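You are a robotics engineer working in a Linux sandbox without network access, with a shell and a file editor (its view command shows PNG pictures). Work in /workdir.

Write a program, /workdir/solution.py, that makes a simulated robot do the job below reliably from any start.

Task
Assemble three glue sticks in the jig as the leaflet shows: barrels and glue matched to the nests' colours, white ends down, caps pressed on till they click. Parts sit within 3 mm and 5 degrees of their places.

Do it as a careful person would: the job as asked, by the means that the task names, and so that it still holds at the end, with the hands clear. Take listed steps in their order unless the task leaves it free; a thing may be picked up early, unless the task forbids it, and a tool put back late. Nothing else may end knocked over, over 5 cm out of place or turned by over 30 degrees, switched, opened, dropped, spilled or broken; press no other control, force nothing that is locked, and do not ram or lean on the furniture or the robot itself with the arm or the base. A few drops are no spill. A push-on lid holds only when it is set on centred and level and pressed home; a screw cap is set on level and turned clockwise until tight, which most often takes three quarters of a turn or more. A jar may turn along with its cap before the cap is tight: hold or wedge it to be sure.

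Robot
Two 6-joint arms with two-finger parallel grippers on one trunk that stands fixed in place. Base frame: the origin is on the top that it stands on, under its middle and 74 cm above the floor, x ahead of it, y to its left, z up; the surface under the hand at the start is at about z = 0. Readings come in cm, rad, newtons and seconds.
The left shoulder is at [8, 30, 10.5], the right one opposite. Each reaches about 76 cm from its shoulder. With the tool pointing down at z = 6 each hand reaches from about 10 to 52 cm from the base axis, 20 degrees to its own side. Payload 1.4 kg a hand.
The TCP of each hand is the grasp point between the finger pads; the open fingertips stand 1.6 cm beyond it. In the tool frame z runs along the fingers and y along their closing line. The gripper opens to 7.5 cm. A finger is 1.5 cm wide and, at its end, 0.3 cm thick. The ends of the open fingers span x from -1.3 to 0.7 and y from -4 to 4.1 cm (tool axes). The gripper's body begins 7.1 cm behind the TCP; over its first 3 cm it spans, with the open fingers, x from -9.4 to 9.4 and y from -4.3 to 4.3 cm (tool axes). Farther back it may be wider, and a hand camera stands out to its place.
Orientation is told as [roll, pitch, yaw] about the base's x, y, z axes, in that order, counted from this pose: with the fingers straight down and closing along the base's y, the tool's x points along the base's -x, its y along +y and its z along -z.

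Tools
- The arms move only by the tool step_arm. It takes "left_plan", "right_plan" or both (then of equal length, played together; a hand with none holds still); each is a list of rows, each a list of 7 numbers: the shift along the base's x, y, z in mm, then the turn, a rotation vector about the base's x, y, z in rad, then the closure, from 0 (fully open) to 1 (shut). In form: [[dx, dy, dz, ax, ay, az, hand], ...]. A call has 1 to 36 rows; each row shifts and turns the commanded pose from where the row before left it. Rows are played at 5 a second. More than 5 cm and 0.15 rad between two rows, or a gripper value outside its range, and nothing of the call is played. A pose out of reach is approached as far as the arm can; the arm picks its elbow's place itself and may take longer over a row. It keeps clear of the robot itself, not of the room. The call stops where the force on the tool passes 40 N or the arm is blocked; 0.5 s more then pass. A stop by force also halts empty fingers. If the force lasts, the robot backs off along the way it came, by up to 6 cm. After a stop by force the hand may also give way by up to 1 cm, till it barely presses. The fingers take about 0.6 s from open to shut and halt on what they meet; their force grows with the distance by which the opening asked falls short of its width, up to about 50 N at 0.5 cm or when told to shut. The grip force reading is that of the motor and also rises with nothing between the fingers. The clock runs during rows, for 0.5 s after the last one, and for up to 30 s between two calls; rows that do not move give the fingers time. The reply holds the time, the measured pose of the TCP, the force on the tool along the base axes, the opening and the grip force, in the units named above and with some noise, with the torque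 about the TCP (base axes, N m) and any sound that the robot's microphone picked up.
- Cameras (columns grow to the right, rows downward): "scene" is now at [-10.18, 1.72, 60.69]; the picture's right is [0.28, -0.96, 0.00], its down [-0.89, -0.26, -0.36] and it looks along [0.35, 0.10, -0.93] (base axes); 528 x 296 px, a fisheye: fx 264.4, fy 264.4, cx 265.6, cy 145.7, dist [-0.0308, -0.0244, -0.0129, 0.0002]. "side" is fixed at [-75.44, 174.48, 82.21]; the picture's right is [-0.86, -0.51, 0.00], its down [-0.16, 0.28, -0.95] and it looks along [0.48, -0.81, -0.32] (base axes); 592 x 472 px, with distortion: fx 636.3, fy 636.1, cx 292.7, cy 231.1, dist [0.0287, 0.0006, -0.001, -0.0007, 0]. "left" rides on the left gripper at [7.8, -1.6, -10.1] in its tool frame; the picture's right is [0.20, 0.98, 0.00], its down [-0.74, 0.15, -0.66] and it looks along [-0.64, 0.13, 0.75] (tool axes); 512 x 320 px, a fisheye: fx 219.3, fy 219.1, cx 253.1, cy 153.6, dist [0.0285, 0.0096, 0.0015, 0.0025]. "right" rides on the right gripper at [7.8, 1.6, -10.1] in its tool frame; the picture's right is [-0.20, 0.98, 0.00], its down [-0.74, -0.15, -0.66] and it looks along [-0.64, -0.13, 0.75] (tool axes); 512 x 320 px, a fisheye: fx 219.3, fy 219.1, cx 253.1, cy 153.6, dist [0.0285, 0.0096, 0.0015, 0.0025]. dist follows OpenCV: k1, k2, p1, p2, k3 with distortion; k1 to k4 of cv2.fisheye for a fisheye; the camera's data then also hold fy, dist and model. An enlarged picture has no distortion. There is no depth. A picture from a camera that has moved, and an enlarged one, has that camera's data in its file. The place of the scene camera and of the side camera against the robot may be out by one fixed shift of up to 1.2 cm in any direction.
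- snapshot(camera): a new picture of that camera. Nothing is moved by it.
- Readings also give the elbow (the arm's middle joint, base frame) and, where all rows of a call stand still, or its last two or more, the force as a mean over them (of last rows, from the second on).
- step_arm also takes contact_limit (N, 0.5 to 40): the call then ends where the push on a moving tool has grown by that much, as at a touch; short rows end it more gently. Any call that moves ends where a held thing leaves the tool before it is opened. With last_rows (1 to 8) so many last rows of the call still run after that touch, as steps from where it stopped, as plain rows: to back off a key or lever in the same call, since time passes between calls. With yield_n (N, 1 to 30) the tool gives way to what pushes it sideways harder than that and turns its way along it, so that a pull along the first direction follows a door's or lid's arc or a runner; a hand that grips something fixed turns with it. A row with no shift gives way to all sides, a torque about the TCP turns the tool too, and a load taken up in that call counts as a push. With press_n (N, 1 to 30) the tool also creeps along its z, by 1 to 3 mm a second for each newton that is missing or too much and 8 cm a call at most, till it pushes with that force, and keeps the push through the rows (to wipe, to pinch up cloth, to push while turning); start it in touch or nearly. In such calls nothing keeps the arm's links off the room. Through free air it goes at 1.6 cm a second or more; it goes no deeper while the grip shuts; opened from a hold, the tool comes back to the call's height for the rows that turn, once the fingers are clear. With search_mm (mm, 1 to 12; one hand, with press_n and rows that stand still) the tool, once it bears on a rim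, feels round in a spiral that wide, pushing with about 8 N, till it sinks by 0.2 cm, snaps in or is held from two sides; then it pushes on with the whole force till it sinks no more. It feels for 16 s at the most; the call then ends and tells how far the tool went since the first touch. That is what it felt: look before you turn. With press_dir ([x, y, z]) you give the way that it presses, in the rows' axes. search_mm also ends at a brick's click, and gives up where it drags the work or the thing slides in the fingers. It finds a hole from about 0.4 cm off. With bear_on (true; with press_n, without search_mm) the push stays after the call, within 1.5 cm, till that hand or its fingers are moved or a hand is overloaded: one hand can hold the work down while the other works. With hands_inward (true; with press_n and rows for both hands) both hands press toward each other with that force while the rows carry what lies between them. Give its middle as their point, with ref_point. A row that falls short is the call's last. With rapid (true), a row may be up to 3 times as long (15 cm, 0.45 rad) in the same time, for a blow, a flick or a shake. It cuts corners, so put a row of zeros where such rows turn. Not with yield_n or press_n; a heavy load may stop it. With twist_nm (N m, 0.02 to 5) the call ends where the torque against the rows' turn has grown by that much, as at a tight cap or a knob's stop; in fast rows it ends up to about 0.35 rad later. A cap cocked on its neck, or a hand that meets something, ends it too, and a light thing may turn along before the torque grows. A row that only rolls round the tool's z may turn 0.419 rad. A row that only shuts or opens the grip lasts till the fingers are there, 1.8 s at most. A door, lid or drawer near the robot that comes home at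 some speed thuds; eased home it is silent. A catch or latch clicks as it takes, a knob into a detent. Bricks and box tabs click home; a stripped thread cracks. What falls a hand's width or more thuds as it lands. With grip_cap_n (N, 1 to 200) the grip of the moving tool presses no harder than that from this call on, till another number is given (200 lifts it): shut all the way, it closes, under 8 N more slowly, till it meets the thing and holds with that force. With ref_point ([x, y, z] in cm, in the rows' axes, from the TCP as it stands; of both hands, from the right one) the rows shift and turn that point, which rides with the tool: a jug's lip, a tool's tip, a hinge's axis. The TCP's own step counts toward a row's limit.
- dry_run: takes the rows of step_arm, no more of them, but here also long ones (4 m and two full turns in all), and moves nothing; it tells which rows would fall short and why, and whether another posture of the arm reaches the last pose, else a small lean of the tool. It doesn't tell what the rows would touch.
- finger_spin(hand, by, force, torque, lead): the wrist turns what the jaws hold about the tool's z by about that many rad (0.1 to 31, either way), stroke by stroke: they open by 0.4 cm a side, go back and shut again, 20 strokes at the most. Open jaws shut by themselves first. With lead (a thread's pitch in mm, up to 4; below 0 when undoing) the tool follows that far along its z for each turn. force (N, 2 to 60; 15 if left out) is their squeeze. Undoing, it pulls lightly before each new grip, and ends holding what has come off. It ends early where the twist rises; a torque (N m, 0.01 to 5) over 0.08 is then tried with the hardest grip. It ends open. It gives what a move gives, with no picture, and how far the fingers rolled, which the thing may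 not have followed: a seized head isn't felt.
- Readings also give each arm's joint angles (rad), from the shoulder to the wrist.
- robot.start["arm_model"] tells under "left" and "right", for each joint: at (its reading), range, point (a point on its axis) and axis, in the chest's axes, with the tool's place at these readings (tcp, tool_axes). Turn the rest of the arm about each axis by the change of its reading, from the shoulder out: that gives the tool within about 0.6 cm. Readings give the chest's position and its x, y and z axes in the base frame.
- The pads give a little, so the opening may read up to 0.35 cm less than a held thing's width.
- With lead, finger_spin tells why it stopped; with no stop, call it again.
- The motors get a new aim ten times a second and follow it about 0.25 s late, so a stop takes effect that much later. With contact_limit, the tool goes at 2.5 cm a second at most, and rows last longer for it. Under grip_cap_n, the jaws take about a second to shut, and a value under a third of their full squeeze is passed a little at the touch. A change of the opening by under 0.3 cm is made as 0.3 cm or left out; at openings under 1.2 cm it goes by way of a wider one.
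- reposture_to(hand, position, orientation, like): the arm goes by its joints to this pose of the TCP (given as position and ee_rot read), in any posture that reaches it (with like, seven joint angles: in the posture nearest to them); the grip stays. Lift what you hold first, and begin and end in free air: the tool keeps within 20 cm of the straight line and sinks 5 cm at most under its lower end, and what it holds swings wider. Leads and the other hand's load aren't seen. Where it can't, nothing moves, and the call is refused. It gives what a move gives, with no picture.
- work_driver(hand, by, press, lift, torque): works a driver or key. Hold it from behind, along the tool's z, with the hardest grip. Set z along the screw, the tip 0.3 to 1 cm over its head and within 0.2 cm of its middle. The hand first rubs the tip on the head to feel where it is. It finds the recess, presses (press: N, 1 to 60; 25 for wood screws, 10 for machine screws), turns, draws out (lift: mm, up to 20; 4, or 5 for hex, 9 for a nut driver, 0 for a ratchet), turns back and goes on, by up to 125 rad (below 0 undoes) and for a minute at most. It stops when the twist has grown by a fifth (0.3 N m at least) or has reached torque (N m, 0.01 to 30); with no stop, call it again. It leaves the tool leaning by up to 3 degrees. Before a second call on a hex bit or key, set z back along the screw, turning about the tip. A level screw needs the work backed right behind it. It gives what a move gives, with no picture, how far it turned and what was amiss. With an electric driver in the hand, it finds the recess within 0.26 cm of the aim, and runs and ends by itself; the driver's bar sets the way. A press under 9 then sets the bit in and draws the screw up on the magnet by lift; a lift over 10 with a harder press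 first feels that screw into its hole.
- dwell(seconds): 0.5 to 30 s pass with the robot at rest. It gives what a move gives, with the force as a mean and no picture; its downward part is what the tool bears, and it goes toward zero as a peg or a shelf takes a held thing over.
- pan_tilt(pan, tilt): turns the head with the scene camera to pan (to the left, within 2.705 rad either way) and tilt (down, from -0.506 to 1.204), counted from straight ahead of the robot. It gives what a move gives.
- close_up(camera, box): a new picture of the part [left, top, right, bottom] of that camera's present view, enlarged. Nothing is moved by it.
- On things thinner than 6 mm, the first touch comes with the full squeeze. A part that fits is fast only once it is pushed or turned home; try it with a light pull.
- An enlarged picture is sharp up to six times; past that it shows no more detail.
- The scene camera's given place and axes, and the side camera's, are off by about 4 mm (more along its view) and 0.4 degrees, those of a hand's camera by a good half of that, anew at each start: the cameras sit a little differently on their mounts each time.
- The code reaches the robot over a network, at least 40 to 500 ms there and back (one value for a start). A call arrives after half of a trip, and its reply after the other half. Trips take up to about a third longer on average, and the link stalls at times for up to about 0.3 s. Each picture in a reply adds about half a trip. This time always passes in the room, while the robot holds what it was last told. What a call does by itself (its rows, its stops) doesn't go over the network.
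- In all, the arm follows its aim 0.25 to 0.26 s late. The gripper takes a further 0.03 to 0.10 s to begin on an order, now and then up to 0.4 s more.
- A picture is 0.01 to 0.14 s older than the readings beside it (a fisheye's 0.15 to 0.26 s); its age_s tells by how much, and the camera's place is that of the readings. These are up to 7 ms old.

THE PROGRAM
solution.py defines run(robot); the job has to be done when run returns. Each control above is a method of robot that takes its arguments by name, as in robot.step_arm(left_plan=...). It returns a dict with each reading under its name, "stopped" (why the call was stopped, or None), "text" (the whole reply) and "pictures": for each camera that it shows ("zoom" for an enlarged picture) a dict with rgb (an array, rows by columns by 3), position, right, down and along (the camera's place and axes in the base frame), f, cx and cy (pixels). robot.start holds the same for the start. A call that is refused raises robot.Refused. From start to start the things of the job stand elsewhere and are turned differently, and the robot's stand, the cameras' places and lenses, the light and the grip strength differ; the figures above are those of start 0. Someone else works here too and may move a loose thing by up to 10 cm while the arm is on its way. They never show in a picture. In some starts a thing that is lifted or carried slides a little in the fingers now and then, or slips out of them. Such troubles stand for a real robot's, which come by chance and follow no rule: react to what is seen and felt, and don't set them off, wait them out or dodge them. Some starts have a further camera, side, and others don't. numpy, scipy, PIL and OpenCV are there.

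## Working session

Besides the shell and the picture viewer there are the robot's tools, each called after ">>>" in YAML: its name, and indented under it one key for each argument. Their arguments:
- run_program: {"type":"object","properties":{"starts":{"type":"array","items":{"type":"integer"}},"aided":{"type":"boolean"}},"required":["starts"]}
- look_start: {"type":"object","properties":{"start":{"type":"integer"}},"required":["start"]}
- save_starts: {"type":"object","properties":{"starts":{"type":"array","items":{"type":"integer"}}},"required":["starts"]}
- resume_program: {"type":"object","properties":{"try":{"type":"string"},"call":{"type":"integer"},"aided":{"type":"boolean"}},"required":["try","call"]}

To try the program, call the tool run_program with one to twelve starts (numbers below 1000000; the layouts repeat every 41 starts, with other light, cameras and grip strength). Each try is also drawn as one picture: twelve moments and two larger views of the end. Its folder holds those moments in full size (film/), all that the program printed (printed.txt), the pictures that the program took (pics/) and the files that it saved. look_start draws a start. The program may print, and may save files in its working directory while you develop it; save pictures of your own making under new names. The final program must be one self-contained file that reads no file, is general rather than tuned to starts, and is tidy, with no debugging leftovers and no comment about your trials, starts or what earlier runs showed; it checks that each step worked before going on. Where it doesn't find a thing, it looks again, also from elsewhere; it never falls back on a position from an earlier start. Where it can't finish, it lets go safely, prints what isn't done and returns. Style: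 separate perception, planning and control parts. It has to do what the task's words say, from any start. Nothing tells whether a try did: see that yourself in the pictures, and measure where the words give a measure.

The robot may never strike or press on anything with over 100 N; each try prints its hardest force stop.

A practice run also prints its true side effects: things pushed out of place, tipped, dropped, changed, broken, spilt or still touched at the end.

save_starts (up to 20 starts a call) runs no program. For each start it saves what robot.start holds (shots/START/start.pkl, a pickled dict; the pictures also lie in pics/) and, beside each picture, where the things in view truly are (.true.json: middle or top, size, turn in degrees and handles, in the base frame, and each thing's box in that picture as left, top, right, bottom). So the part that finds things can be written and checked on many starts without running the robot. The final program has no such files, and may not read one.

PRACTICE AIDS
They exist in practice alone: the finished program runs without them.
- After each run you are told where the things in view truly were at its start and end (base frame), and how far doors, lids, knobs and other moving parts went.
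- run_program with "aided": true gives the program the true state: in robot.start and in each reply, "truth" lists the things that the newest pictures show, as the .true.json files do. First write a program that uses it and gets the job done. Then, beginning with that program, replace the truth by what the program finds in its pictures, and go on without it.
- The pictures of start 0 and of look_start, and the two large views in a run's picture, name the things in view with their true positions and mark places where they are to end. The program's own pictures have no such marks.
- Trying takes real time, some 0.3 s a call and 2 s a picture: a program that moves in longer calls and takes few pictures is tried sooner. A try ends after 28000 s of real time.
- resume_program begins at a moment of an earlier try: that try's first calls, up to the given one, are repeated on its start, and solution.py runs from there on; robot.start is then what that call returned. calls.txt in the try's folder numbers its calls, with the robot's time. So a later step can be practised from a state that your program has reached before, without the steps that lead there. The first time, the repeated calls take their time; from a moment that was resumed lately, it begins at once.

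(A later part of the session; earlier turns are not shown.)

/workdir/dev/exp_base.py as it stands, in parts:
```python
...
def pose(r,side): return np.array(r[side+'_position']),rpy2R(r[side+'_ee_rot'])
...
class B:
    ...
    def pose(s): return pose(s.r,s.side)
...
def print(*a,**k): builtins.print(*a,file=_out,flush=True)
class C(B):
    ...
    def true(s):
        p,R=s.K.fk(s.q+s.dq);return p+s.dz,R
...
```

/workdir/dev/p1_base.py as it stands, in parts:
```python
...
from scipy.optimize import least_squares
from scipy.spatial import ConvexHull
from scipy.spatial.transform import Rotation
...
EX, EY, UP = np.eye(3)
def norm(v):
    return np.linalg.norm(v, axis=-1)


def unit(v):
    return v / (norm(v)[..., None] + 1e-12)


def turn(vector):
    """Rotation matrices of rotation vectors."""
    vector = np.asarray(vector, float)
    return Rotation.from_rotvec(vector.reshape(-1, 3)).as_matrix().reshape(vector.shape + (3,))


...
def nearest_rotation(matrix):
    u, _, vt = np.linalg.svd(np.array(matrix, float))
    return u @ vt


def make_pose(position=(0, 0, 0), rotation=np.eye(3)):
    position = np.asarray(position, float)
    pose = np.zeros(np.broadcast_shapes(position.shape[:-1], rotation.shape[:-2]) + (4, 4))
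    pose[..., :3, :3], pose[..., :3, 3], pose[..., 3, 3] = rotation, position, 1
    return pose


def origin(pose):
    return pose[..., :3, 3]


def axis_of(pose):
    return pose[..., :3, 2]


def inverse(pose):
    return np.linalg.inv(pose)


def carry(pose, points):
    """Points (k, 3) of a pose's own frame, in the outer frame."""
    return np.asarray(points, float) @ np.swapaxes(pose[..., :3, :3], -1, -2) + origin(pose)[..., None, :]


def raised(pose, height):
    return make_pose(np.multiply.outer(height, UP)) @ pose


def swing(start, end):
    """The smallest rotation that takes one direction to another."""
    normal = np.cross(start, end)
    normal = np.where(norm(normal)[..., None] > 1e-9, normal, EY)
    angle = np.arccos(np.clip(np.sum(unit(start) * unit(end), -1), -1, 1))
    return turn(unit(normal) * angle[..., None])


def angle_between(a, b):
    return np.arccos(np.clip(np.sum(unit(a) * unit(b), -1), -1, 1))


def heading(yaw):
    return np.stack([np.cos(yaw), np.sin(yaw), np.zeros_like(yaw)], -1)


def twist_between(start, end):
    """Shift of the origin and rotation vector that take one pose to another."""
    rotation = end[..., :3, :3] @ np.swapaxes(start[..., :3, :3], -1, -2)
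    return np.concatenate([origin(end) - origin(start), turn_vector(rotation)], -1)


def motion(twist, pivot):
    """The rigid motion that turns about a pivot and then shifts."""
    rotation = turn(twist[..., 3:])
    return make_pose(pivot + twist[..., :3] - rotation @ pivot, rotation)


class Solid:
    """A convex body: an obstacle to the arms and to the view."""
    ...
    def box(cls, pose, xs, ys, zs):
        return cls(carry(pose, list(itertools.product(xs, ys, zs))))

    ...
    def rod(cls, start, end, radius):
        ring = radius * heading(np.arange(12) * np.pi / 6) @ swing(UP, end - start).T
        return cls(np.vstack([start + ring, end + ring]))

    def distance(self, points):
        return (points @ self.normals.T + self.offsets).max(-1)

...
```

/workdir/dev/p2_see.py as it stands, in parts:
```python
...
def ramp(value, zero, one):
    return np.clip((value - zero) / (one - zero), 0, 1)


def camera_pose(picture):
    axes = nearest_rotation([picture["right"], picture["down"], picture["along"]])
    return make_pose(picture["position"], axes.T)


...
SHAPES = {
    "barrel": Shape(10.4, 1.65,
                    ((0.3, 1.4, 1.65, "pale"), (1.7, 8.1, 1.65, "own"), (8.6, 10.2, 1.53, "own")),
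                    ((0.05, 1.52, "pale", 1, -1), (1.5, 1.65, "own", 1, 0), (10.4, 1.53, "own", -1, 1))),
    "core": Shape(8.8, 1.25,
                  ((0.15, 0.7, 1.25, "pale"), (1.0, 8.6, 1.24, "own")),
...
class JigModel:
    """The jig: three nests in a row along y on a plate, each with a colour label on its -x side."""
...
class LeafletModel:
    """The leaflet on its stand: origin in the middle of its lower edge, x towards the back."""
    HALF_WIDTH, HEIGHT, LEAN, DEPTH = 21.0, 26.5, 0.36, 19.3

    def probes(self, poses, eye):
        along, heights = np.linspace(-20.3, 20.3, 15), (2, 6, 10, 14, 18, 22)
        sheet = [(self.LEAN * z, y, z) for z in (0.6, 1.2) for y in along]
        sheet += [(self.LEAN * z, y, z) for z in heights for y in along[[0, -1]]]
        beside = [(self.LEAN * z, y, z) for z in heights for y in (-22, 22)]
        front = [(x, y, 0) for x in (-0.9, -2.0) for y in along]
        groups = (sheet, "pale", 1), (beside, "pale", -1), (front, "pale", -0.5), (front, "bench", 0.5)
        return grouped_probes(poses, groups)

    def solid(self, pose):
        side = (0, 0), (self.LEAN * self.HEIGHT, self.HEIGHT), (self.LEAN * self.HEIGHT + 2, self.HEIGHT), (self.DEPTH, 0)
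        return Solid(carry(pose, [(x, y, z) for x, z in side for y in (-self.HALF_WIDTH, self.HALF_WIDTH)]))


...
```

```bash
cd /workdir/dev; sed -i 's/HALF_WIDTH, HEIGHT, LEAN, DEPTH = 21.0, 26.5, 0.36, 19.3/HALF_WIDTH, HEIGHT, LEAN, DEPTH = 21.1, 26.3, 0.53, 19.3/' p2_see.py
sed -i 's/^from scipy.spatial import ConvexHull/from scipy.sparse.csgraph import dijkstra\nfrom scipy.spatial import ConvexHull/' p1_base.py
cat > p3_plan.py <<'EOF'
# ======================================================================================
# Planning
# ======================================================================================

FULL_OPENING = 7.5
LIFT = 5.0                # height from which a grasp is approached and to which a hand withdraws
JOINT_MARGIN = 0.1


def signed_angle(axis, start, end):
    """The turn about an axis that takes one vector as near as possible to another."""
    along = np.sum(start * axis, -1) * np.sum(end * axis, -1)
    return np.arctan2(np.cross(start, end) @ axis, np.sum(start * end, -1) - along)


def spun(axis, angles, vectors):
    return (turn(np.multiply.outer(angles, axis)) @ vectors[..., None])[..., 0]


class Chain:
    """Kinematics of an arm with a base joint, three parallel pitch joints, a yaw and a roll joint."""

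    def __init__(self, start, side):
        model, chest = start["arm_model"][side], np.array(start["chest position"])
        self.used = [i for i, (low, high) in enumerate(model["range"]) if high > low]
        self.home, self.limits, self.axes = (np.array(model[key], float)[self.used] for key in ("at", "range", "axis"))
        self.axes = unit(self.axes)
        self.points = np.array(model["point"])[self.used] + chest
        self.home_tool = make_pose(model["tcp"] + chest, nearest_rotation(np.transpose(model["tool_axes"])))
        self.wrist = self.points[4] + self.axes[4] * (self.axes[4] @ (self.points[5] - self.points[4]))

    def links(self, joints):
        """For each joint the motion, from the start posture, of the link that follows it."""
        motions, total = [], np.eye(4)
        for i, (axis, point) in enumerate(zip(self.axes, self.points)):
            rotation = turn(np.multiply.outer(joints[..., i] - self.home[i], axis))
            total = total @ make_pose(point - rotation @ point, rotation)
            motions.append(total)
        return motions

    def tool(self, joints):
        return self.links(joints)[-1] @ self.home_tool

    def joints_for(self, poses):
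        """Closed-form inverse kinematics; a pose beyond reach gives a stretched elbow."""
        base, pitch, _, _, yaw, roll = self.axes
        foot, shoulder, elbow, hinge = self.points[:4]
        move = poses @ inverse(self.home_tool)
        wrist = carry(move, [self.wrist])[..., 0, :] - foot
        d_base = signed_angle(base, self.wrist - foot, wrist)
        pointing, sideways = (spun(base, -d_base, move[..., :3, :3] @ axis) for axis in (roll, yaw))
        d_pitch = signed_angle(pitch, roll, pointing)
        d_yaw = signed_angle(yaw, roll, spun(pitch, -d_pitch, pointing))
        d_roll = signed_angle(roll, yaw, spun(yaw, -d_yaw, spun(pitch, -d_pitch, sideways)))
        span = foot + spun(base, -d_base, wrist) + spun(pitch, d_pitch, hinge - self.wrist) - shoulder
        upper, fore = elbow - shoulder, hinge - elbow
        cosine = (norm(span) ** 2 - upper @ upper - fore @ fore) / (2 * norm(upper) * norm(fore))
        d_elbow = np.arccos(np.clip(cosine, -1, 1)) - signed_angle(pitch, upper, fore)
        d_shoulder = signed_angle(pitch, upper + spun(pitch, d_elbow, fore), span)
        joints = self.home + np.stack([d_base, d_shoulder, d_elbow, d_pitch - d_shoulder - d_elbow, d_yaw, d_roll], -1)
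        middle = self.limits.mean(1)
        return middle + (joints - middle + np.pi) % (2 * np.pi) - np.pi

    def margin(self, joints):
        """Distance from the joint limits and from the stretched elbow."""
        limits = np.minimum(joints - self.limits[:, 0], self.limits[:, 1] - joints).min(-1)
        return np.minimum(limits, joints[..., 2] - 0.3)


class Calibration:
    """Where a hand and its camera truly are, learned from the camera's sightings of the jig."""
    SIGMAS = np.array([0.035] * 6 + [0.012] * 6           # joint offsets and their slopes
                      + [0.7, 0.7, 0.2] + [0.003] * 3     # place of the arm
                      + [0.17] * 3 + [0.005] * 3)         # seat of the camera
    FLOOR = np.diag([0.05] * 3 + [0.002] * 3) ** 2        # what the model does not explain

    def __init__(self, chain):
        self.chain, self.sightings = chain, []
        self.values, self.covariance = np.zeros(len(self.SIGMAS)), np.diag(self.SIGMAS ** 2)

    def _terms(self, values, joints):
        offsets = values[:6] + values[6:12] * (joints - self.chain.home)
        return offsets, motion(values[12:18], self.chain.points[0]), motion(values[18:], np.zeros(3))

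    def correction(self, joints, values=None):
        """The motion from the hand's pose as read to its true pose."""
        offsets, place, _ = self._terms(self.values if values is None else values, joints)
        return place @ self.chain.tool(joints + offsets) @ inverse(self.chain.tool(joints))

    def camera(self, joints, as_read, values=None):
        values = self.values if values is None else values
        return self.correction(joints, values) @ as_read @ self._terms(values, joints)[2]

    def links(self, joints):
        offsets, place, _ = self._terms(self.values, joints)
        return [place @ link for link in self.chain.links(joints + offsets)]

    def joints_for(self, poses):
        """The joint readings at which the hand truly has these poses."""
        joints = self.chain.joints_for(inverse(motion(self.values[12:18], self.chain.points[0])) @ poses)
        return joints - self._terms(self.values, joints - self.values[:6])[0]

    def add(self, joints, as_read, seen, covariance):
        weight = np.linalg.cholesky(np.linalg.inv(covariance + self.FLOOR)).T
        self.sightings.append((joints, as_read, seen, weight))
        joints, as_read, seen, weights = map(np.array, zip(*self.sightings))

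        def residuals(sigmas):
            miss = twist_between(self.camera(joints, as_read, sigmas * self.SIGMAS), seen)
            return np.concatenate([(weights @ miss[..., None]).ravel(), sigmas])

        fit = least_squares(residuals, self.values / self.SIGMAS, loss="soft_l1", f_scale=2.5, max_nfev=8)
        self.values = fit.x * self.SIGMAS
        self.covariance = np.linalg.inv(fit.jac.T @ fit.jac) * np.outer(self.SIGMAS, self.SIGMAS)


class Body:
    """An arm's shape: balls for keeping clear of things, solids for what it hides and obstructs."""
    # Balls of one finger as (x, distance from its inner face, z, radius) in the tool frame.
    FINGER = np.array([(0.3, 0.15, 1.3, 0.35), (-0.3, 0.15, 1.1, 0.35), (0.3, 0.4, 0.0, 0.5), (-1.3, 0.4, -0.1, 0.5),
                       (0.1, 0.7, -1.5, 0.8), (-2.2, 0.7, -1.5, 0.8), (-0.2, 1.2, -3.3, 1.3), (-3.6, 1.2, -3.5, 1.3),
                       (-0.7, 1.9, -5.5, 2.2), (-4.3, 1.9, -5.7, 2.2), (-7.9, 1.9, -6.2, 2.2)])
    HAND = np.array([(x, y, -7.6, 2.0) for x in (-8.2, -4.4, -0.4) for y in (-4.2, 0, 4.2)]
                    + [(-4.4, 0, -10, 3.8), (-4.4, 0, -13.5, 3.8), (-8, 0, -10, 2.5)])
    FINGER_CORNERS = np.array([(0.85, 0, 1.65), (0.85, 0.35, 1.65), (-0.4, 0, 1.65), (-0.4, 0.35, 1.65),
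                               (0.9, 0, -6), (0.9, 3.4, -5.5), (0.9, 3.4, -6.5), (-8.5, 0, -6), (-8.5, 3.4, -6)])

    def __init__(self, calibration, camera_in_tool):
        self.calibration, chain = calibration, calibration.chain
        foot, shoulder, elbow, hinge, yaw_point, _ = chain.points
        housing = camera_in_tool[:3, 3] - 1.5 * axis_of(camera_in_tool)
        stalk = np.linspace((0, 0, -12.7), housing, 5)[:-1]
        self.hand = np.vstack([self.HAND, np.c_[stalk, np.full(4, 1.3)], [*housing, 2.2]])
        motor = chain.wrist + 1.65 * (yaw_point - chain.wrist)
        self.limbs = [(1, shoulder, elbow, 5.0), (2, elbow, hinge, 5.5), (3, chain.wrist, motor, 5.0)]
        self.pedestal = Solid.rod(foot * [1, 1, 0], shoulder * UP + foot * [1, 1, 0] + 3 * UP, 6.0)
        self.mount = Solid.box(make_pose(foot * [1, 1, 0]), (-4.5, 4.5), (-10.5, 10.5), (0, 1.8))

    def fingers(self, tool, opening):
        return [Solid(carry(tool, (self.FINGER_CORNERS + opening / 2 * EY) * [1, side, 1])) for side in (-1, 1)]

    def solids(self, joints, opening):
        links = self.calibration.links(joints)
        tool = links[-1] @ self.calibration.chain.home_tool
        limbs = [Solid.rod(*carry(links[link], [start - 3 * unit(end - start), end + 3 * unit(end - start)]), radius)
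                 for link, start, end, radius in self.limbs]
        return [*limbs, Solid.box(tool, (-9.5, 1), (-6.5, 6.5), (-9, -6)), *self.fingers(tool, opening),
                Solid.rod(*carry(tool, [(-4.4, 0, -8), (-4.4, 0, -17)]), 3.3),
                Solid.rod(*carry(tool, self.hand[[-5, -1], :3]), 1.4)]

    def clearance(self, joints, obstacles, opening, load=()):
        """The least distance of the arm from the bench, the obstacles and itself; `load` are held balls."""
        links = self.calibration.links(joints)
        finger = self.FINGER + [0, opening / 2, 0, 0]
        balls = np.vstack([self.hand, finger, finger * [1, -1, 1, 1], np.reshape(load, (-1, 4))])
        centres, radii = [carry(links[-1] @ self.calibration.chain.home_tool, balls[:, :3])], [balls[:, 3]]
        for link, start, end, radius in self.limbs:
            centres.append(carry(links[link], np.linspace(start, end, int(norm(end - start) / 6) + 2)[link == 1:]))
            radii.append(np.full(centres[-1].shape[-2], radius))
        shoulder, elbow = np.moveaxis(carry(links[1], self.limbs[0][1:3]), -2, 0)[..., None, :]
        outer, outer_radii = np.concatenate([centres[0], centres[3]], -2), np.concatenate([radii[0], radii[3]])
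        share = np.clip(np.sum((outer - shoulder) * unit(elbow - shoulder), -1) / norm(elbow - shoulder), 0, 1)
        own = np.minimum(norm(outer - shoulder - share[..., None] * (elbow - shoulder)) - self.limbs[0][3],
                         np.minimum(self.pedestal.distance(outer), self.mount.distance(outer))) - outer_radii
        centres, radii = np.concatenate(centres, -2), np.concatenate(radii)
        gaps = centres[..., 2] - radii
        for solid in obstacles:
            near = ((centres > solid.low - 9) & (centres < solid.high + 9)).all(-1)
            gaps[near] = np.minimum(gaps[near], solid.distance(centres[near]) - np.broadcast_to(radii, near.shape)[near])
        return np.minimum(gaps.min(-1), own.min(-1))


def tool_rotation(azimuth, tilt):
    """Fingers leaning from straight down towards an azimuth, closing level, camera underneath."""
    return (turn(np.multiply.outer(azimuth, UP)) @ turn(np.multiply.outer(tilt, -EY))) @ np.diag([-1.0, 1.0, -1.0])


def load_balls(shape, in_tool):
    levels = np.linspace(0.6 * shape.radius, shape.length - 0.6 * shape.radius, int(shape.length / 1.5) + 1)
    return np.c_[carry(in_tool, np.outer(levels, UP)), np.full(len(levels), 1.1 * shape.radius)]


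def plan_path(body, start, goal, obstacles, opening, load=(), wanted=2.0):
    """Joint waypoints from start to goal on a lazily checked roadmap, or None."""
    chain, random = body.calibration.chain, np.random.default_rng(0)

    def clearance(joints):
        wrist = carry(chain.links(joints)[-1], [chain.wrist])[..., 0, :] - chain.points[0]
        ahead = spun(chain.axes[0], joints[..., 0] - chain.home[0], unit((chain.wrist - chain.points[0]) * [1, 1, 0]))
        return np.minimum(body.clearance(joints, obstacles, opening, load), np.sum(wrist * ahead, -1) - 5)

    ends = np.array([start, goal])
    end_gaps = clearance(ends)

    def free(joints):
        ways = np.abs(joints[:, None] - ends).max(-1)
        return clearance(joints) >= np.minimum(wanted, (end_gaps - 0.25 + 7 * ways).min(1))

    lifted = [chain.joints_for(raised(chain.tool(ends), height) @ make_pose(rotation=turn(lean * EY)))
              for height in (4, 9, 15) for lean in (0, -0.3, -0.6)]
    along = start + random.uniform(0, 1, (260, 1)) * (goal - start)
    nodes = np.vstack([*lifted, along + random.normal(0, 1, (260, 6)) * random.uniform(0.1, 0.6, (260, 1))])
    nodes = nodes[chain.margin(nodes) > JOINT_MARGIN]
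    nodes = np.vstack([ends, nodes[free(nodes)][:70]])
    lengths = norm((nodes[:, None] - nodes) * [1.5, 1.5, 1.2, 0.8, 0.8, 0.5]) + 0.15
    checked = set()
    for _ in range(400):
        previous = dijkstra(lengths, directed=False, indices=1, return_predecessors=True)[1]
        if previous[0] < 0:
            return None
        route = [0]
        while route[-1] != 1:
            route.append(previous[route[-1]])
        for a, b in zip(route, route[1:]):
            if (a, b) not in checked:
                if not free(np.linspace(nodes[a], nodes[b], int(lengths[a, b] / 0.035) + 2)).all():
                    lengths[a, b] = lengths[b, a] = 0
                    break
                checked.add((a, b))
        else:
            return nodes[route[1:]]
    return None


@dataclass(frozen=True)
class Handling:
    """How a kind of part is gripped and put in."""
    heights: tuple        # grasp points along the axis, the best first
    tilt: float           # best angle between the fingers and the part's axis
    opening: float        # of the fingers around it
    force: float          # of the grip, N
    mouth: float          # height of the rim that it goes into or over
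    depth: float          # how far the hand takes it in
    seat: float           # height of its lower end when it is home


HANDLING = {
    "barrel": Handling((4.7, 5.4, 4.0), 1.15, 5.0, 25, JigModel.RIM, 1.9, JigModel.FLOOR),
    "core": Handling((7.3, 6.3), 0.55, 4.6, 14, JigModel.FLOOR + 10.4, 4.2, JigModel.FLOOR + 2.4),
    "cap": Handling((2.3, 1.7), 0.4, 5.4, 30, JigModel.FLOOR + 10.4, 2.0, JigModel.FLOOR + 8.4),
}


@dataclass
class Transfer:
    """One way to take a part and put it down; the poses are the hand's."""
    side: str
    cost: float
    above: np.ndarray
    grasp: np.ndarray
    release: np.ndarray


def posture_cost(body, poses, obstacles, opening, load=()):
    """Cost of hand poses: small with room to spare, infinite if out of reach or touching something."""
    joints = body.calibration.joints_for(poses)
    margin, cost = body.calibration.chain.margin(joints), np.full(poses.shape[:-2], np.inf)
    usable = margin > JOINT_MARGIN
    if usable.any():
        gap = body.clearance(joints[usable], obstacles, opening, load)
        cost[usable] = np.where(gap > 0.1, 2 * ramp(gap, 1.6, 0) ** 2 + 2 * ramp(margin[usable], 0.4, 0) ** 2, np.inf)
    return cost


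def grasp_poses(part_pose, height, tilts, azimuths):
    """Hand poses (tilt, azimuth) that close across the part's axis."""
    rotations = swing(UP, axis_of(part_pose)) @ tool_rotation(azimuths[None, :], tilts[:, None])
    return make_pose(origin(part_pose) + height * axis_of(part_pose), rotations)


def approach_options(body, grasps, obstacles, opening):
    """The best pose above each grasp, with the wrist eased where it must be, and the cost of both."""
    at = posture_cost(body, grasps, obstacles, opening)
    cost, above = np.full(at.shape, np.inf), grasps.copy()
    usable = np.isfinite(at)
    for lean in (0.0, -0.17, -0.34) if usable.any() else ():
        halfway, top = (raised(grasps[usable], share * LIFT) @ make_pose(rotation=turn(share * lean * EY))
                        for share in (0.5, 1))
        option = np.full(at.shape, np.inf)
        option[usable] = (at[usable] - lean + 0.5 * posture_cost(body, halfway, obstacles, opening)
                          + 0.5 * posture_cost(body, top, obstacles, opening))
        better = option < cost
        cost[better], above[better] = option[better], top[better[usable]]
    return cost, above


def release_cost(body, releases, obstacles, opening, rise):
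    """Cost of coming down by `rise` to each release pose and of opening the fingers there."""
    cost = posture_cost(body, releases, obstacles, opening)
    for share in (0.5, 1):
        usable = np.isfinite(cost)
        cost[usable] += 0.5 * posture_cost(body, raised(releases[usable], share * rise), obstacles, opening)
    outward = unit((origin(releases) - body.calibration.chain.points[0]) * [1, 1, 0])
    return cost + 0.5 * np.sum(releases[..., :3, 1] * outward, -1) ** 2


def plan_transfer(bodies, kind, source, target, at_source, at_target, rise):
    """The cheapest way, with either arm, to bring a part from one pose to another, or None."""
    handling, best = HANDLING[kind], None
    tilts, azimuths = np.radians(np.arange(-115, 116, 5)), np.radians(np.arange(-180, 180, 10))
    for (side, body), (rank, height) in itertools.product(bodies.items(), enumerate(handling.heights)):
        grasps = grasp_poses(source, height, tilts, azimuths)
        leans = angle_between(axis_of(grasps), -UP)
        pick, above = np.full(leans.shape, np.inf), grasps.copy()
        steep = (leans < 1.25) & (np.abs(grasps[..., 2, 1]) < 0.3)
        pick[steep], above[steep] = approach_options(body, grasps[steep], at_source[side], handling.opening)
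        pick += 6 * np.abs(grasps[..., 2, 1])
        rows = np.flatnonzero(np.isfinite(pick).any(1))
        if not len(rows):
            continue
        releases = grasp_poses(target, height, tilts[rows], azimuths)
        place = release_cost(body, releases, at_target[side], handling.opening, rise)
        total = pick[rows].min(1) + place.min(1) + 1.5 * np.abs(tilts[rows] - handling.tilt) + 0.4 * rank
        i = total.argmin()
        if total[i] < (best.cost if best else np.inf):
            row, column = rows[i], pick[rows[i]].argmin()
            best = Transfer(side, total[i], above[row, column], grasps[row, column], releases[i, place[i].argmin()])
    return best


EOF
cat > t_plan.py <<'EOF'
exec(''.join(open(f'/workdir/dev/{f}.py').read() for f in ('p1_base','p2_see','p3_plan')))
import pickle,json,glob,time,sys
np.set_printoptions(precision=2,suppress=True,linewidth=200)
def truth(i):
    T={}
    for f in glob.glob(f'/workdir/shots/{i}/pics/*.true.json'):
        for t in json.load(open(f))['things']: T[(t['name'],tuple(t['centre']))]=t
    return list(T.values())
for i in map(int,sys.argv[1:]):
    s=pickle.load(open(f'/workdir/shots/{i}/start.pkl','rb'));T=truth(i)
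    bodies={}
    for side in ('left','right'):
        ch=Chain(s,side);cam=inverse(ch.home_tool)@camera_pose(s['pictures'][side]);bodies[side]=Body(Calibration(ch),cam)
    q=ch.home+np.random.uniform(-.4,.1,(5,6));assert np.abs(ch.joints_for(ch.tool(q))-q).max()<0.01
    yj=[t for t in T if t['name']=='blue stick barrel'][0]['centre'][1]-29
    jig=make_pose([28,yj,0]);fixed=[Solid.box(jig,(-4.6,3.5),(-14.5,14.5),(0,1.2)),Solid.rod(np.array([0,0,0.]),np.array([-12,0,62.]),5)]
    fixed+=[Solid.rod(np.array([28,yj+n,0]),np.array([28,yj+n,4.]),2.45) for n in JigModel.NESTS]
    lf=[t for t in T if t['name']=='leaflet']
    lf=lf[0] if lf else dict(centre=[50,yj,0],yaw=-90)
    yaw=np.radians(lf['yaw']+90);fixed.append(LeafletModel().solid(make_pose(np.array([*lf['centre'][:2],0])-9.65*heading(yaw),turn(yaw*UP))))
    parts=[]
    for t in T:
        k=t['name'].split()[-1];c=np.array(t['centre'])
        if k in SHAPES:
            ax=EX if k=='barrel' else UP
            P=make_pose(c-SHAPES[k].length/2*ax,swing(UP,ax));parts.append([k,t['name'].split()[0],P])
            if k=='barrel':
                for sx in (1.6,7.4): fixed.append(Solid.box(make_pose(origin(P)*[1,1,0]),(sx-.35,sx+.35),(-2.4,2.4),(0,2.2)))
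    sol=lambda p:Solid.rod(origin(p[2]),origin(p[2])+SHAPES[p[0]].length*axis_of(p[2]),SHAPES[p[0]].radius*1.03)
    out=f'{i:2d} yj{yj:4.0f} ';t0=time.time()
    for k in ('barrel','core','cap'):
        for col,n in (('blue',-7.5),('purple',0),('yellow',7.5)):
            H=HANDLING[k];p=[p for p in parts if p[0]==k and (p[1]==col or p[1]=='jumbo')][0]
            obs=fixed+[sol(o) for o in parts if o is not p]
            obt=fixed+[sol(o) for o in parts if o is not p and not(o[1]==col and k=='cap')]
            tg=make_pose([28,yj+n,H.mouth-H.depth])
            tr=plan_transfer(bodies,k,p[2],tg,dict(left=obs,right=obs),dict(left=obt,right=obt),H.depth+2.5)
            if tr is None: out+=f' {k[:2]} NONE      '
            else:
                g=np.degrees(angle_between(axis_of(tr.release),-UP));az=np.degrees(np.arctan2(tr.release[1,2],tr.release[0,2]))
                b=bodies[tr.side];ld=load_balls(SHAPES[k],inverse(tr.grasp)@p[2])
                path=plan_path(b,b.calibration.joints_for(tr.above),b.calibration.joints_for(raised(tr.release,H.depth+2.5)),obs,3,ld)
                out+=f' {tr.side[0]}{tr.cost:3.1f},{g:2.0f},{az:3.0f},{len(path) if path is not None else "X"}'
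            p[2]=make_pose([28,yj+n,H.seat]);p[1]=col
        out+=' |'
    print(out,round(time.time()-t0,1),flush=True)
EOF
(python3 t_plan.py $(seq 0 2 40) > /tmp/o1 2>&1 & OMP_NUM_THREADS=1 python3 t_plan.py $(seq 1 2 40) > /tmp/o2 2>&1; wait); sort -k2,3 /tmp/o1 /tmp/o2
```

```text
 0 yj   0  l3.7,70,-60,3 l3.7,70,-40,3 l3.9,70,-10,2 | r0.1,30, 50,2 l0.6,45,-50,2 l0.1,35,-50,2 | r0.3,25, 50,2 r0.3,25, 60,2 r0.3,25, 60,2 | 2.9
 5 yj   0  ba NONE       ba NONE       ba NONE       | r0.1,30, 50,2 r0.1,30, 50,2 r0.1,30, 60,2 | r0.3,25, 50,3 r0.3,25, 60,2 r0.3,25, 60,2 | 2.7
 8 yj   0  l3.5,70,-60,3 l3.6,70,-40,3 l3.8,70,-10,2 | r0.1,30, 50,2 l1.6,55,-50,2 l0.3,40,-50,2 | r0.3,25, 50,2 r0.3,25, 60,2 r0.3,25, 60,2 | 3.0
15 yj   0  l3.6,70,-60,3 l3.6,70,-40,3 l3.8,70,-10,2 | l0.1,35,-60,2 r1.1,25, 50,2 l0.4,45,-50,2 | r0.3,25, 50,2 r0.3,25, 60,2 r0.3,25, 60,2 | 2.8
17 yj   0  l3.6,70,-60,2 l3.6,70,-40,3 l3.8,70,-10,2 | r0.1,30, 50,2 l0.1,30,-50,2 l0.1,30,-50,2 | r0.3,25, 50,3 r0.3,25, 60,2 r0.3,25, 60,2 | 3.1
23 yj   0  l3.5,70,-60,2 l3.6,70,-40,3 l3.8,70,-10,2 | r0.1,30, 50,2 r0.4,30, 50,2 r0.1,30, 60,2 | r0.3,25, 50,2 r0.3,25, 60,2 r0.3,25, 60,2 | 3.0
36 yj   0  l3.6,70,-60,3 l3.6,70,-40,3 l3.8,70,-10,2 | l0.1,30,-60,2 r0.1,30, 50,2 r0.1,30, 60,2 | r0.3,25, 50,3 r0.3,25, 60,2 r0.3,25, 60,2 | 3.3
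37 yj   5  l3.5,70,-50,2 l3.8,70,-20,2 l3.9,70,  0,2 | r0.1,30, 50,3 l0.1,30,-50,2 l0.1,30,-40,2 | r0.3,25, 50,2 r0.3,25, 60,2 r0.3,25, 60,2 | 3.5
 2 yj  -5  ba NONE       l3.5,70,-60,2 ba NONE       | l0.1,35,-60,2 r0.1,30, 50,2 r0.1,30, 60,2 | r0.4,30, 40,3 r0.3,25, 60,3 r0.3,25, 60,3 | 2.9
 9 yj  -5  ba NONE       l3.6,70,-60,2 ba NONE       | l0.1,35,-60,2 r0.1,30, 50,2 l0.5,50,-50,2 | r0.3,25, 40,2 r0.3,25, 60,2 r0.3,25, 60,2 | 2.2
28 yj  -5  l3.7,70,-60,2 l3.7,70,-60,3 l3.8,70,-30,3 | l0.1,35,-60,2 r0.1,30, 50,2 r0.3,30, 60,2 | r0.3,25, 40,2 r0.3,25, 60,2 r0.3,25, 60,2 | 2.6
 6 yj  10  l3.8,70,-20,2 l4.1,70,  0,2 l4.2,70,-70,2 | l0.1,30,-50,2 l0.1,30,-40,2 l0.1,30,-30,2 | r0.3,25, 60,2 r0.3,25, 60,2 r0.5,35, 70,2 | 3.3
 7 yj  10  l3.7,70,-20,2 l4.0,70,  0,2 l4.1,70,-70,2 | l0.1,30,-50,2 l0.1,30,-40,2 l0.1,30,-30,2 | l0.3,25,-50,2 r0.3,25, 60,2 l0.5,35,-30,1 | 3.4
10 yj  10  l3.8,70,-20,2 l4.0,70,  0,2 l4.1,70,-70,2 | l0.1,30,-50,2 l0.1,30,-40,2 l0.1,30,-30,2 | r0.3,20, 60,2 r0.3,25, 60,2 l0.3,25,-40,2 | 3.7
11 yj  10  l3.7,70,-20,2 l3.9,70,  0,2 l4.0,70,-70,2 | l0.1,30,-50,2 l0.1,30,-40,2 l0.1,30,-30,2 | r0.3,25, 60,2 r0.3,25, 60,2 r0.5,35, 70,2 | 3.4
13 yj  10  l3.7,70,-20,2 l3.9,70,  0,2 l4.0,70,-70,2 | l0.1,30,-50,2 l0.1,30,-40,2 l0.1,30,-30,2 | l0.3,25,-50,3 r0.3,25, 60,2 r0.5,35, 70,2 | 3.6
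14 yj  10  l3.7,70,-20,2 l3.9,70,  0,2 l4.0,70,-70,2 | l0.1,30,-50,2 l0.1,30,-40,2 l0.1,30,-30,2 | r0.3,25, 60,2 r0.3,25, 60,2 r0.5,35, 70,2 | 3.5
18 yj  10  l3.7,70,-20,2 l3.9,70,  0,2 l4.0,70,-70,2 | l0.1,30,-50,2 l0.1,30,-40,2 l0.1,30,-30,2 | r0.3,25, 60,2 r0.3,25, 60,2 r0.5,35, 70,2 | 3.3
22 yj  10  ba NONE       l4.0,70,  0,2 l4.4,70,-70,2 | l0.1,30,-50,2 l0.6,45,-40,2 l0.1,35,-30,2 | l0.3,25,-50,2 r0.3,25, 60,2 r0.5,35, 70,2 | 2.7
24 yj  10  ba NONE       l3.9,70,  0,2 ba NONE       | l0.1,30,-50,2 l0.1,30,-40,2 l0.1,30,-30,2 | r0.3,25, 60,2 r0.3,25, 60,2 r0.5,35, 70,2 | 2.9
25 yj  10  ba NONE       l4.0,70,  0,2 ba NONE       | l0.1,30,-50,2 l0.1,30,-40,2 l0.1,30,-30,2 | r0.3,25, 60,2 r0.3,25, 60,2 r0.5,35, 70,2 | 3.0
26 yj  10  l3.7,70,-20,2 l3.9,70,  0,2 l4.1,70,-70,2 | l0.1,30,-50,2 l0.1,30,-40,2 l0.1,30,-30,2 | r0.3,25, 60,2 r0.3,25, 60,2 r0.5,35, 70,2 | 3.2
27 yj  10  l3.7,70,-20,2 l3.9,70,  0,2 l4.0,70,-70,2 | l0.1,30,-50,2 l0.1,30,-40,2 l0.1,30,-30,2 | l0.3,25,-50,2 r0.3,25, 60,2 r0.5,35, 70,2 | 3.3
30 yj  10  ba NONE       ba NONE       ba NONE       | l0.1,30,-50,2 l0.1,30,-40,2 l0.1,30,-30,2 | l0.3,25,-50,2 r0.3,25, 60,2 r0.5,35, 70,2 | 3.0
31 yj  10  l3.7,70,-20,2 l3.9,70,  0,2 ba NONE       | l0.1,30,-50,2 l0.1,30,-40,2 l0.1,30,-30,2 | r0.3,25, 60,2 r0.3,25, 60,2 r0.5,35, 70,2 | 3.5
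32 yj  10  ba NONE       l3.9,70,  0,2 ba NONE       | l0.1,30,-50,2 l0.1,30,-40,2 l0.1,30,-30,2 | r0.3,25, 60,2 r0.3,25, 60,2 r0.5,35, 70,2 | 3.5
40 yj  10  ba NONE       l3.9,70,  0,2 ba NONE       | l0.1,30,-50,2 l0.1,30,-40,2 l0.1,30,-30,2 | l0.3,25,-50,2 r0.3,25, 60,2 r0.5,35, 70,2 | 3.2
 3 yj  20  l4.1,70, 10,2 l4.8,70,-60,2 l4.0,70,-50,2 | l0.1,30,-40,2 l0.1,30,-20,2 l0.1,30,-10,2 | l0.3,25,-40,2 l0.3,25,-40,2 l0.4,20,-10,2 | 3.6
12 yj  20  l4.0,70, 10,2 l4.7,70,-60,2 ba NONE       | l0.1,30,-40,2 l0.1,30,-20,2 l0.1,30,-10,2 | l0.3,25,-40,2 l0.3,25,-40,2 l0.5,35,-30,2 | 3.7
19 yj  20  ba NONE       ba NONE       ba NONE       | l0.1,30,-40,2 l0.1,30,-20,2 l0.1,30,-10,2 | l0.3,25,-40,2 l0.3,25,-40,2 l0.5,30,-30,1 | 3.1
33 yj  20  ba NONE       l4.8,70,-60,2 ba NONE       | l0.1,30,-40,2 l0.1,30,-20,2 l0.1,30,-10,2 | l0.3,25,-40,2 l0.3,25,-40,2 l0.5,25,-10,1 | 3.3
 1 yj -20  ba NONE       l3.7,70,-60,2 ba NONE       | r0.5,25, 10,2 r0.1,30, 20,2 r0.1,30, 40,2 | r4.6,40, 30,3 r0.4,25, 50,2 r0.3,25, 50,2 | 2.6
 4 yj -20  ba NONE       l3.7,70,-60,2 ba NONE       | r0.1,30, 10,2 r0.1,30, 20,2 r0.1,30, 40,2 | r0.3,25, 10,2 r0.4,25, 50,2 r0.3,25, 50,2 | 2.6
16 yj -20  l3.8,70,-60,2 ba NONE       l4.3,70,-60,2 | r0.1,35, 10,2 r0.1,30, 20,2 r0.1,30, 40,2 | r0.2,25, 10,2 r0.4,25, 50,2 r0.3,25, 50,2 | 2.7
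20 yj -20  l3.7,70,-60,2 l3.6,70,-60,2 l4.2,70,-60,2 | r0.1,30, 10,2 r0.1,30, 20,2 r0.1,30, 40,2 | r0.3,25, 10,2 r0.4,25, 50,2 r0.3,25, 50,2 | 2.8
21 yj -20  l3.9,70,-60,2 l3.7,70,-60,2 l4.3,70,-60,2 | r0.1,30, 10,2 r0.1,30, 20,2 r0.1,30, 40,2 | r0.3,25, 10,2 r0.4,25, 50,2 r0.3,25, 50,2 | 3.1
29 yj -20  ba NONE       ba NONE       ba NONE       | r0.1,35, 10,2 r0.1,30, 20,2 r0.1,30, 40,2 | r0.3,25, 10,2 r0.4,25, 50,2 r0.3,25, 50,2 | 2.5
34 yj -20  ba NONE       l3.6,70,-60,2 ba NONE       | r0.1,30, 10,2 r0.1,30, 20,2 r0.1,30, 40,2 | r0.4,30, 10,2 r0.4,25, 50,2 r0.3,25, 50,2 | 2.6
35 yj -20  l3.8,70,-60,2 l3.7,70,-60,2 l4.3,70,-60,2 | r0.1,30, 10,2 r0.1,30, 20,2 r0.1,30, 40,2 | r0.3,25, 10,2 r0.4,25, 50,2 r0.3,25, 50,2 | 3.0
38 yj -20  l3.8,70,-60,2 l3.7,70,-60,2 l4.3,70,-60,2 | r0.1,35, 10,2 r0.1,30, 20,2 r0.1,30, 40,2 | r0.3,25, 10,2 r0.4,25, 50,2 r0.3,25, 50,2 | 3.1
39 yj -20  l3.8,70,-60,2 l3.6,70,-60,2 l4.2,70,-60,2 | r0.1,30, 10,2 r0.1,30, 20,2 r0.1,30, 40,2 | r0.3,25, 10,2 r0.4,25, 50,3 r0.3,25, 50,2 | 2.9
```

```bash
cd /workdir; ls; ls dev; wc -l dev/*.py; cat dev/p1_base.py
```

```text
dev
pics
runs
shots
solution.py
start0
view
e1.py
e2.py
e3.py
e4.py
exp_base.py
jigfit.py
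kin0.py
mont.py
p1_base.py
p2_see.py
p3_plan.py
t_plan.py
vis0.py
   15 dev/e1.py
   25 dev/e2.py
   33 dev/e3.py
   59 dev/e4.py
   95 dev/exp_base.py
   65 dev/jigfit.py
   38 dev/kin0.py
   10 dev/mont.py
  135 dev/p1_base.py
  353 dev/p2_see.py
  320 dev/p3_plan.py
   46 dev/t_plan.py
   51 dev/vis0.py
 1245 total
"""Assembles three glue sticks in their jig: barrels, then glue cores, then caps.

The head camera surveys the bench. Each arm calibrates its joint readings on the jig with its hand
camera, and that camera then guides every grasp and every insertion. Lengths are in cm, angles in
rad, and poses are 4 x 4 matrices in the base frame.
"""
import itertools
from dataclasses import dataclass

import cv2
import numpy as np
from scipy.ndimage import gaussian_filter1d
from scipy.optimize import least_squares
from scipy.sparse.csgraph import dijkstra
from scipy.spatial import ConvexHull
from scipy.spatial.transform import Rotation

# ======================================================================================
# Geometry
# ======================================================================================

EX, EY, UP = np.eye(3)


def norm(v):
    return np.linalg.norm(v, axis=-1)


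def unit(v):
    return v / (norm(v)[..., None] + 1e-12)


def turn(vector):
    """Rotation matrices of rotation vectors."""
    vector = np.asarray(vector, float)
    return Rotation.from_rotvec(vector.reshape(-1, 3)).as_matrix().reshape(vector.shape + (3,))


def turn_vector(matrix):
    """Rotation vectors of rotation matrices."""
    return Rotation.from_matrix(matrix.reshape(-1, 3, 3)).as_rotvec().reshape(matrix.shape[:-1])


def nearest_rotation(matrix):
    u, _, vt = np.linalg.svd(np.array(matrix, float))
    return u @ vt


def make_pose(position=(0, 0, 0), rotation=np.eye(3)):
    position = np.asarray(position, float)
    pose = np.zeros(np.broadcast_shapes(position.shape[:-1], rotation.shape[:-2]) + (4, 4))
    pose[..., :3, :3], pose[..., :3, 3], pose[..., 3, 3] = rotation, position, 1
    return pose


def origin(pose):
    return pose[..., :3, 3]


def axis_of(pose):
    return pose[..., :3, 2]


def inverse(pose):
    return np.linalg.inv(pose)


def carry(pose, points):
    """Points (k, 3) of a pose's own frame, in the outer frame."""
    return np.asarray(points, float) @ np.swapaxes(pose[..., :3, :3], -1, -2) + origin(pose)[..., None, :]


def raised(pose, height):
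    return make_pose(np.multiply.outer(height, UP)) @ pose


def swing(start, end):
    """The smallest rotation that takes one direction to another."""
    normal = np.cross(start, end)
    normal = np.where(norm(normal)[..., None] > 1e-9, normal, EY)
    angle = np.arccos(np.clip(np.sum(unit(start) * unit(end), -1), -1, 1))
    return turn(unit(normal) * angle[..., None])


def angle_between(a, b):
    return np.arccos(np.clip(np.sum(unit(a) * unit(b), -1), -1, 1))


def heading(yaw):
    return np.stack([np.cos(yaw), np.sin(yaw), np.zeros_like(yaw)], -1)


def twist_between(start, end):
    """Shift of the origin and rotation vector that take one pose to another."""
    rotation = end[..., :3, :3] @ np.swapaxes(start[..., :3, :3], -1, -2)
    return np.concatenate([origin(end) - origin(start), turn_vector(rotation)], -1)


def motion(twist, pivot):
    """The rigid motion that turns about a pivot and then shifts."""
    rotation = turn(twist[..., 3:])
    return make_pose(pivot + twist[..., :3] - rotation @ pivot, rotation)


class Solid:
    """A convex body: an obstacle to the arms and to the view."""

    def __init__(self, corners):
        corners = np.asarray(corners, float)
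        planes = np.unique(ConvexHull(corners).equations.round(5), axis=0)
        self.normals, self.offsets = planes[:, :3], planes[:, 3]
        self.low, self.high = corners.min(0), corners.max(0)

    @classmethod
    def box(cls, pose, xs, ys, zs):
        return cls(carry(pose, list(itertools.product(xs, ys, zs))))

    @classmethod
    def rod(cls, start, end, radius):
        ring = radius * heading(np.arange(12) * np.pi / 6) @ swing(UP, end - start).T
        return cls(np.vstack([start + ring, end + ring]))

    def distance(self, points):
        return (points @ self.normals.T + self.offsets).max(-1)

    def hides(self, eye, points, margin=0.0):
        """Whether the line of sight to each point passes through the body."""
        start = self.normals @ eye + self.offsets - margin
        rate = (points - eye) @ self.normals.T
        crossing = -start / np.where(np.abs(rate) < 1e-9, 1e-9, rate)
        enter = np.where(rate < 0, crossing, 0).max(-1)
        leave = np.where(rate >= 0, crossing, 1).min(-1)
        return np.maximum(enter, 0) < np.minimum(leave, 1)
```

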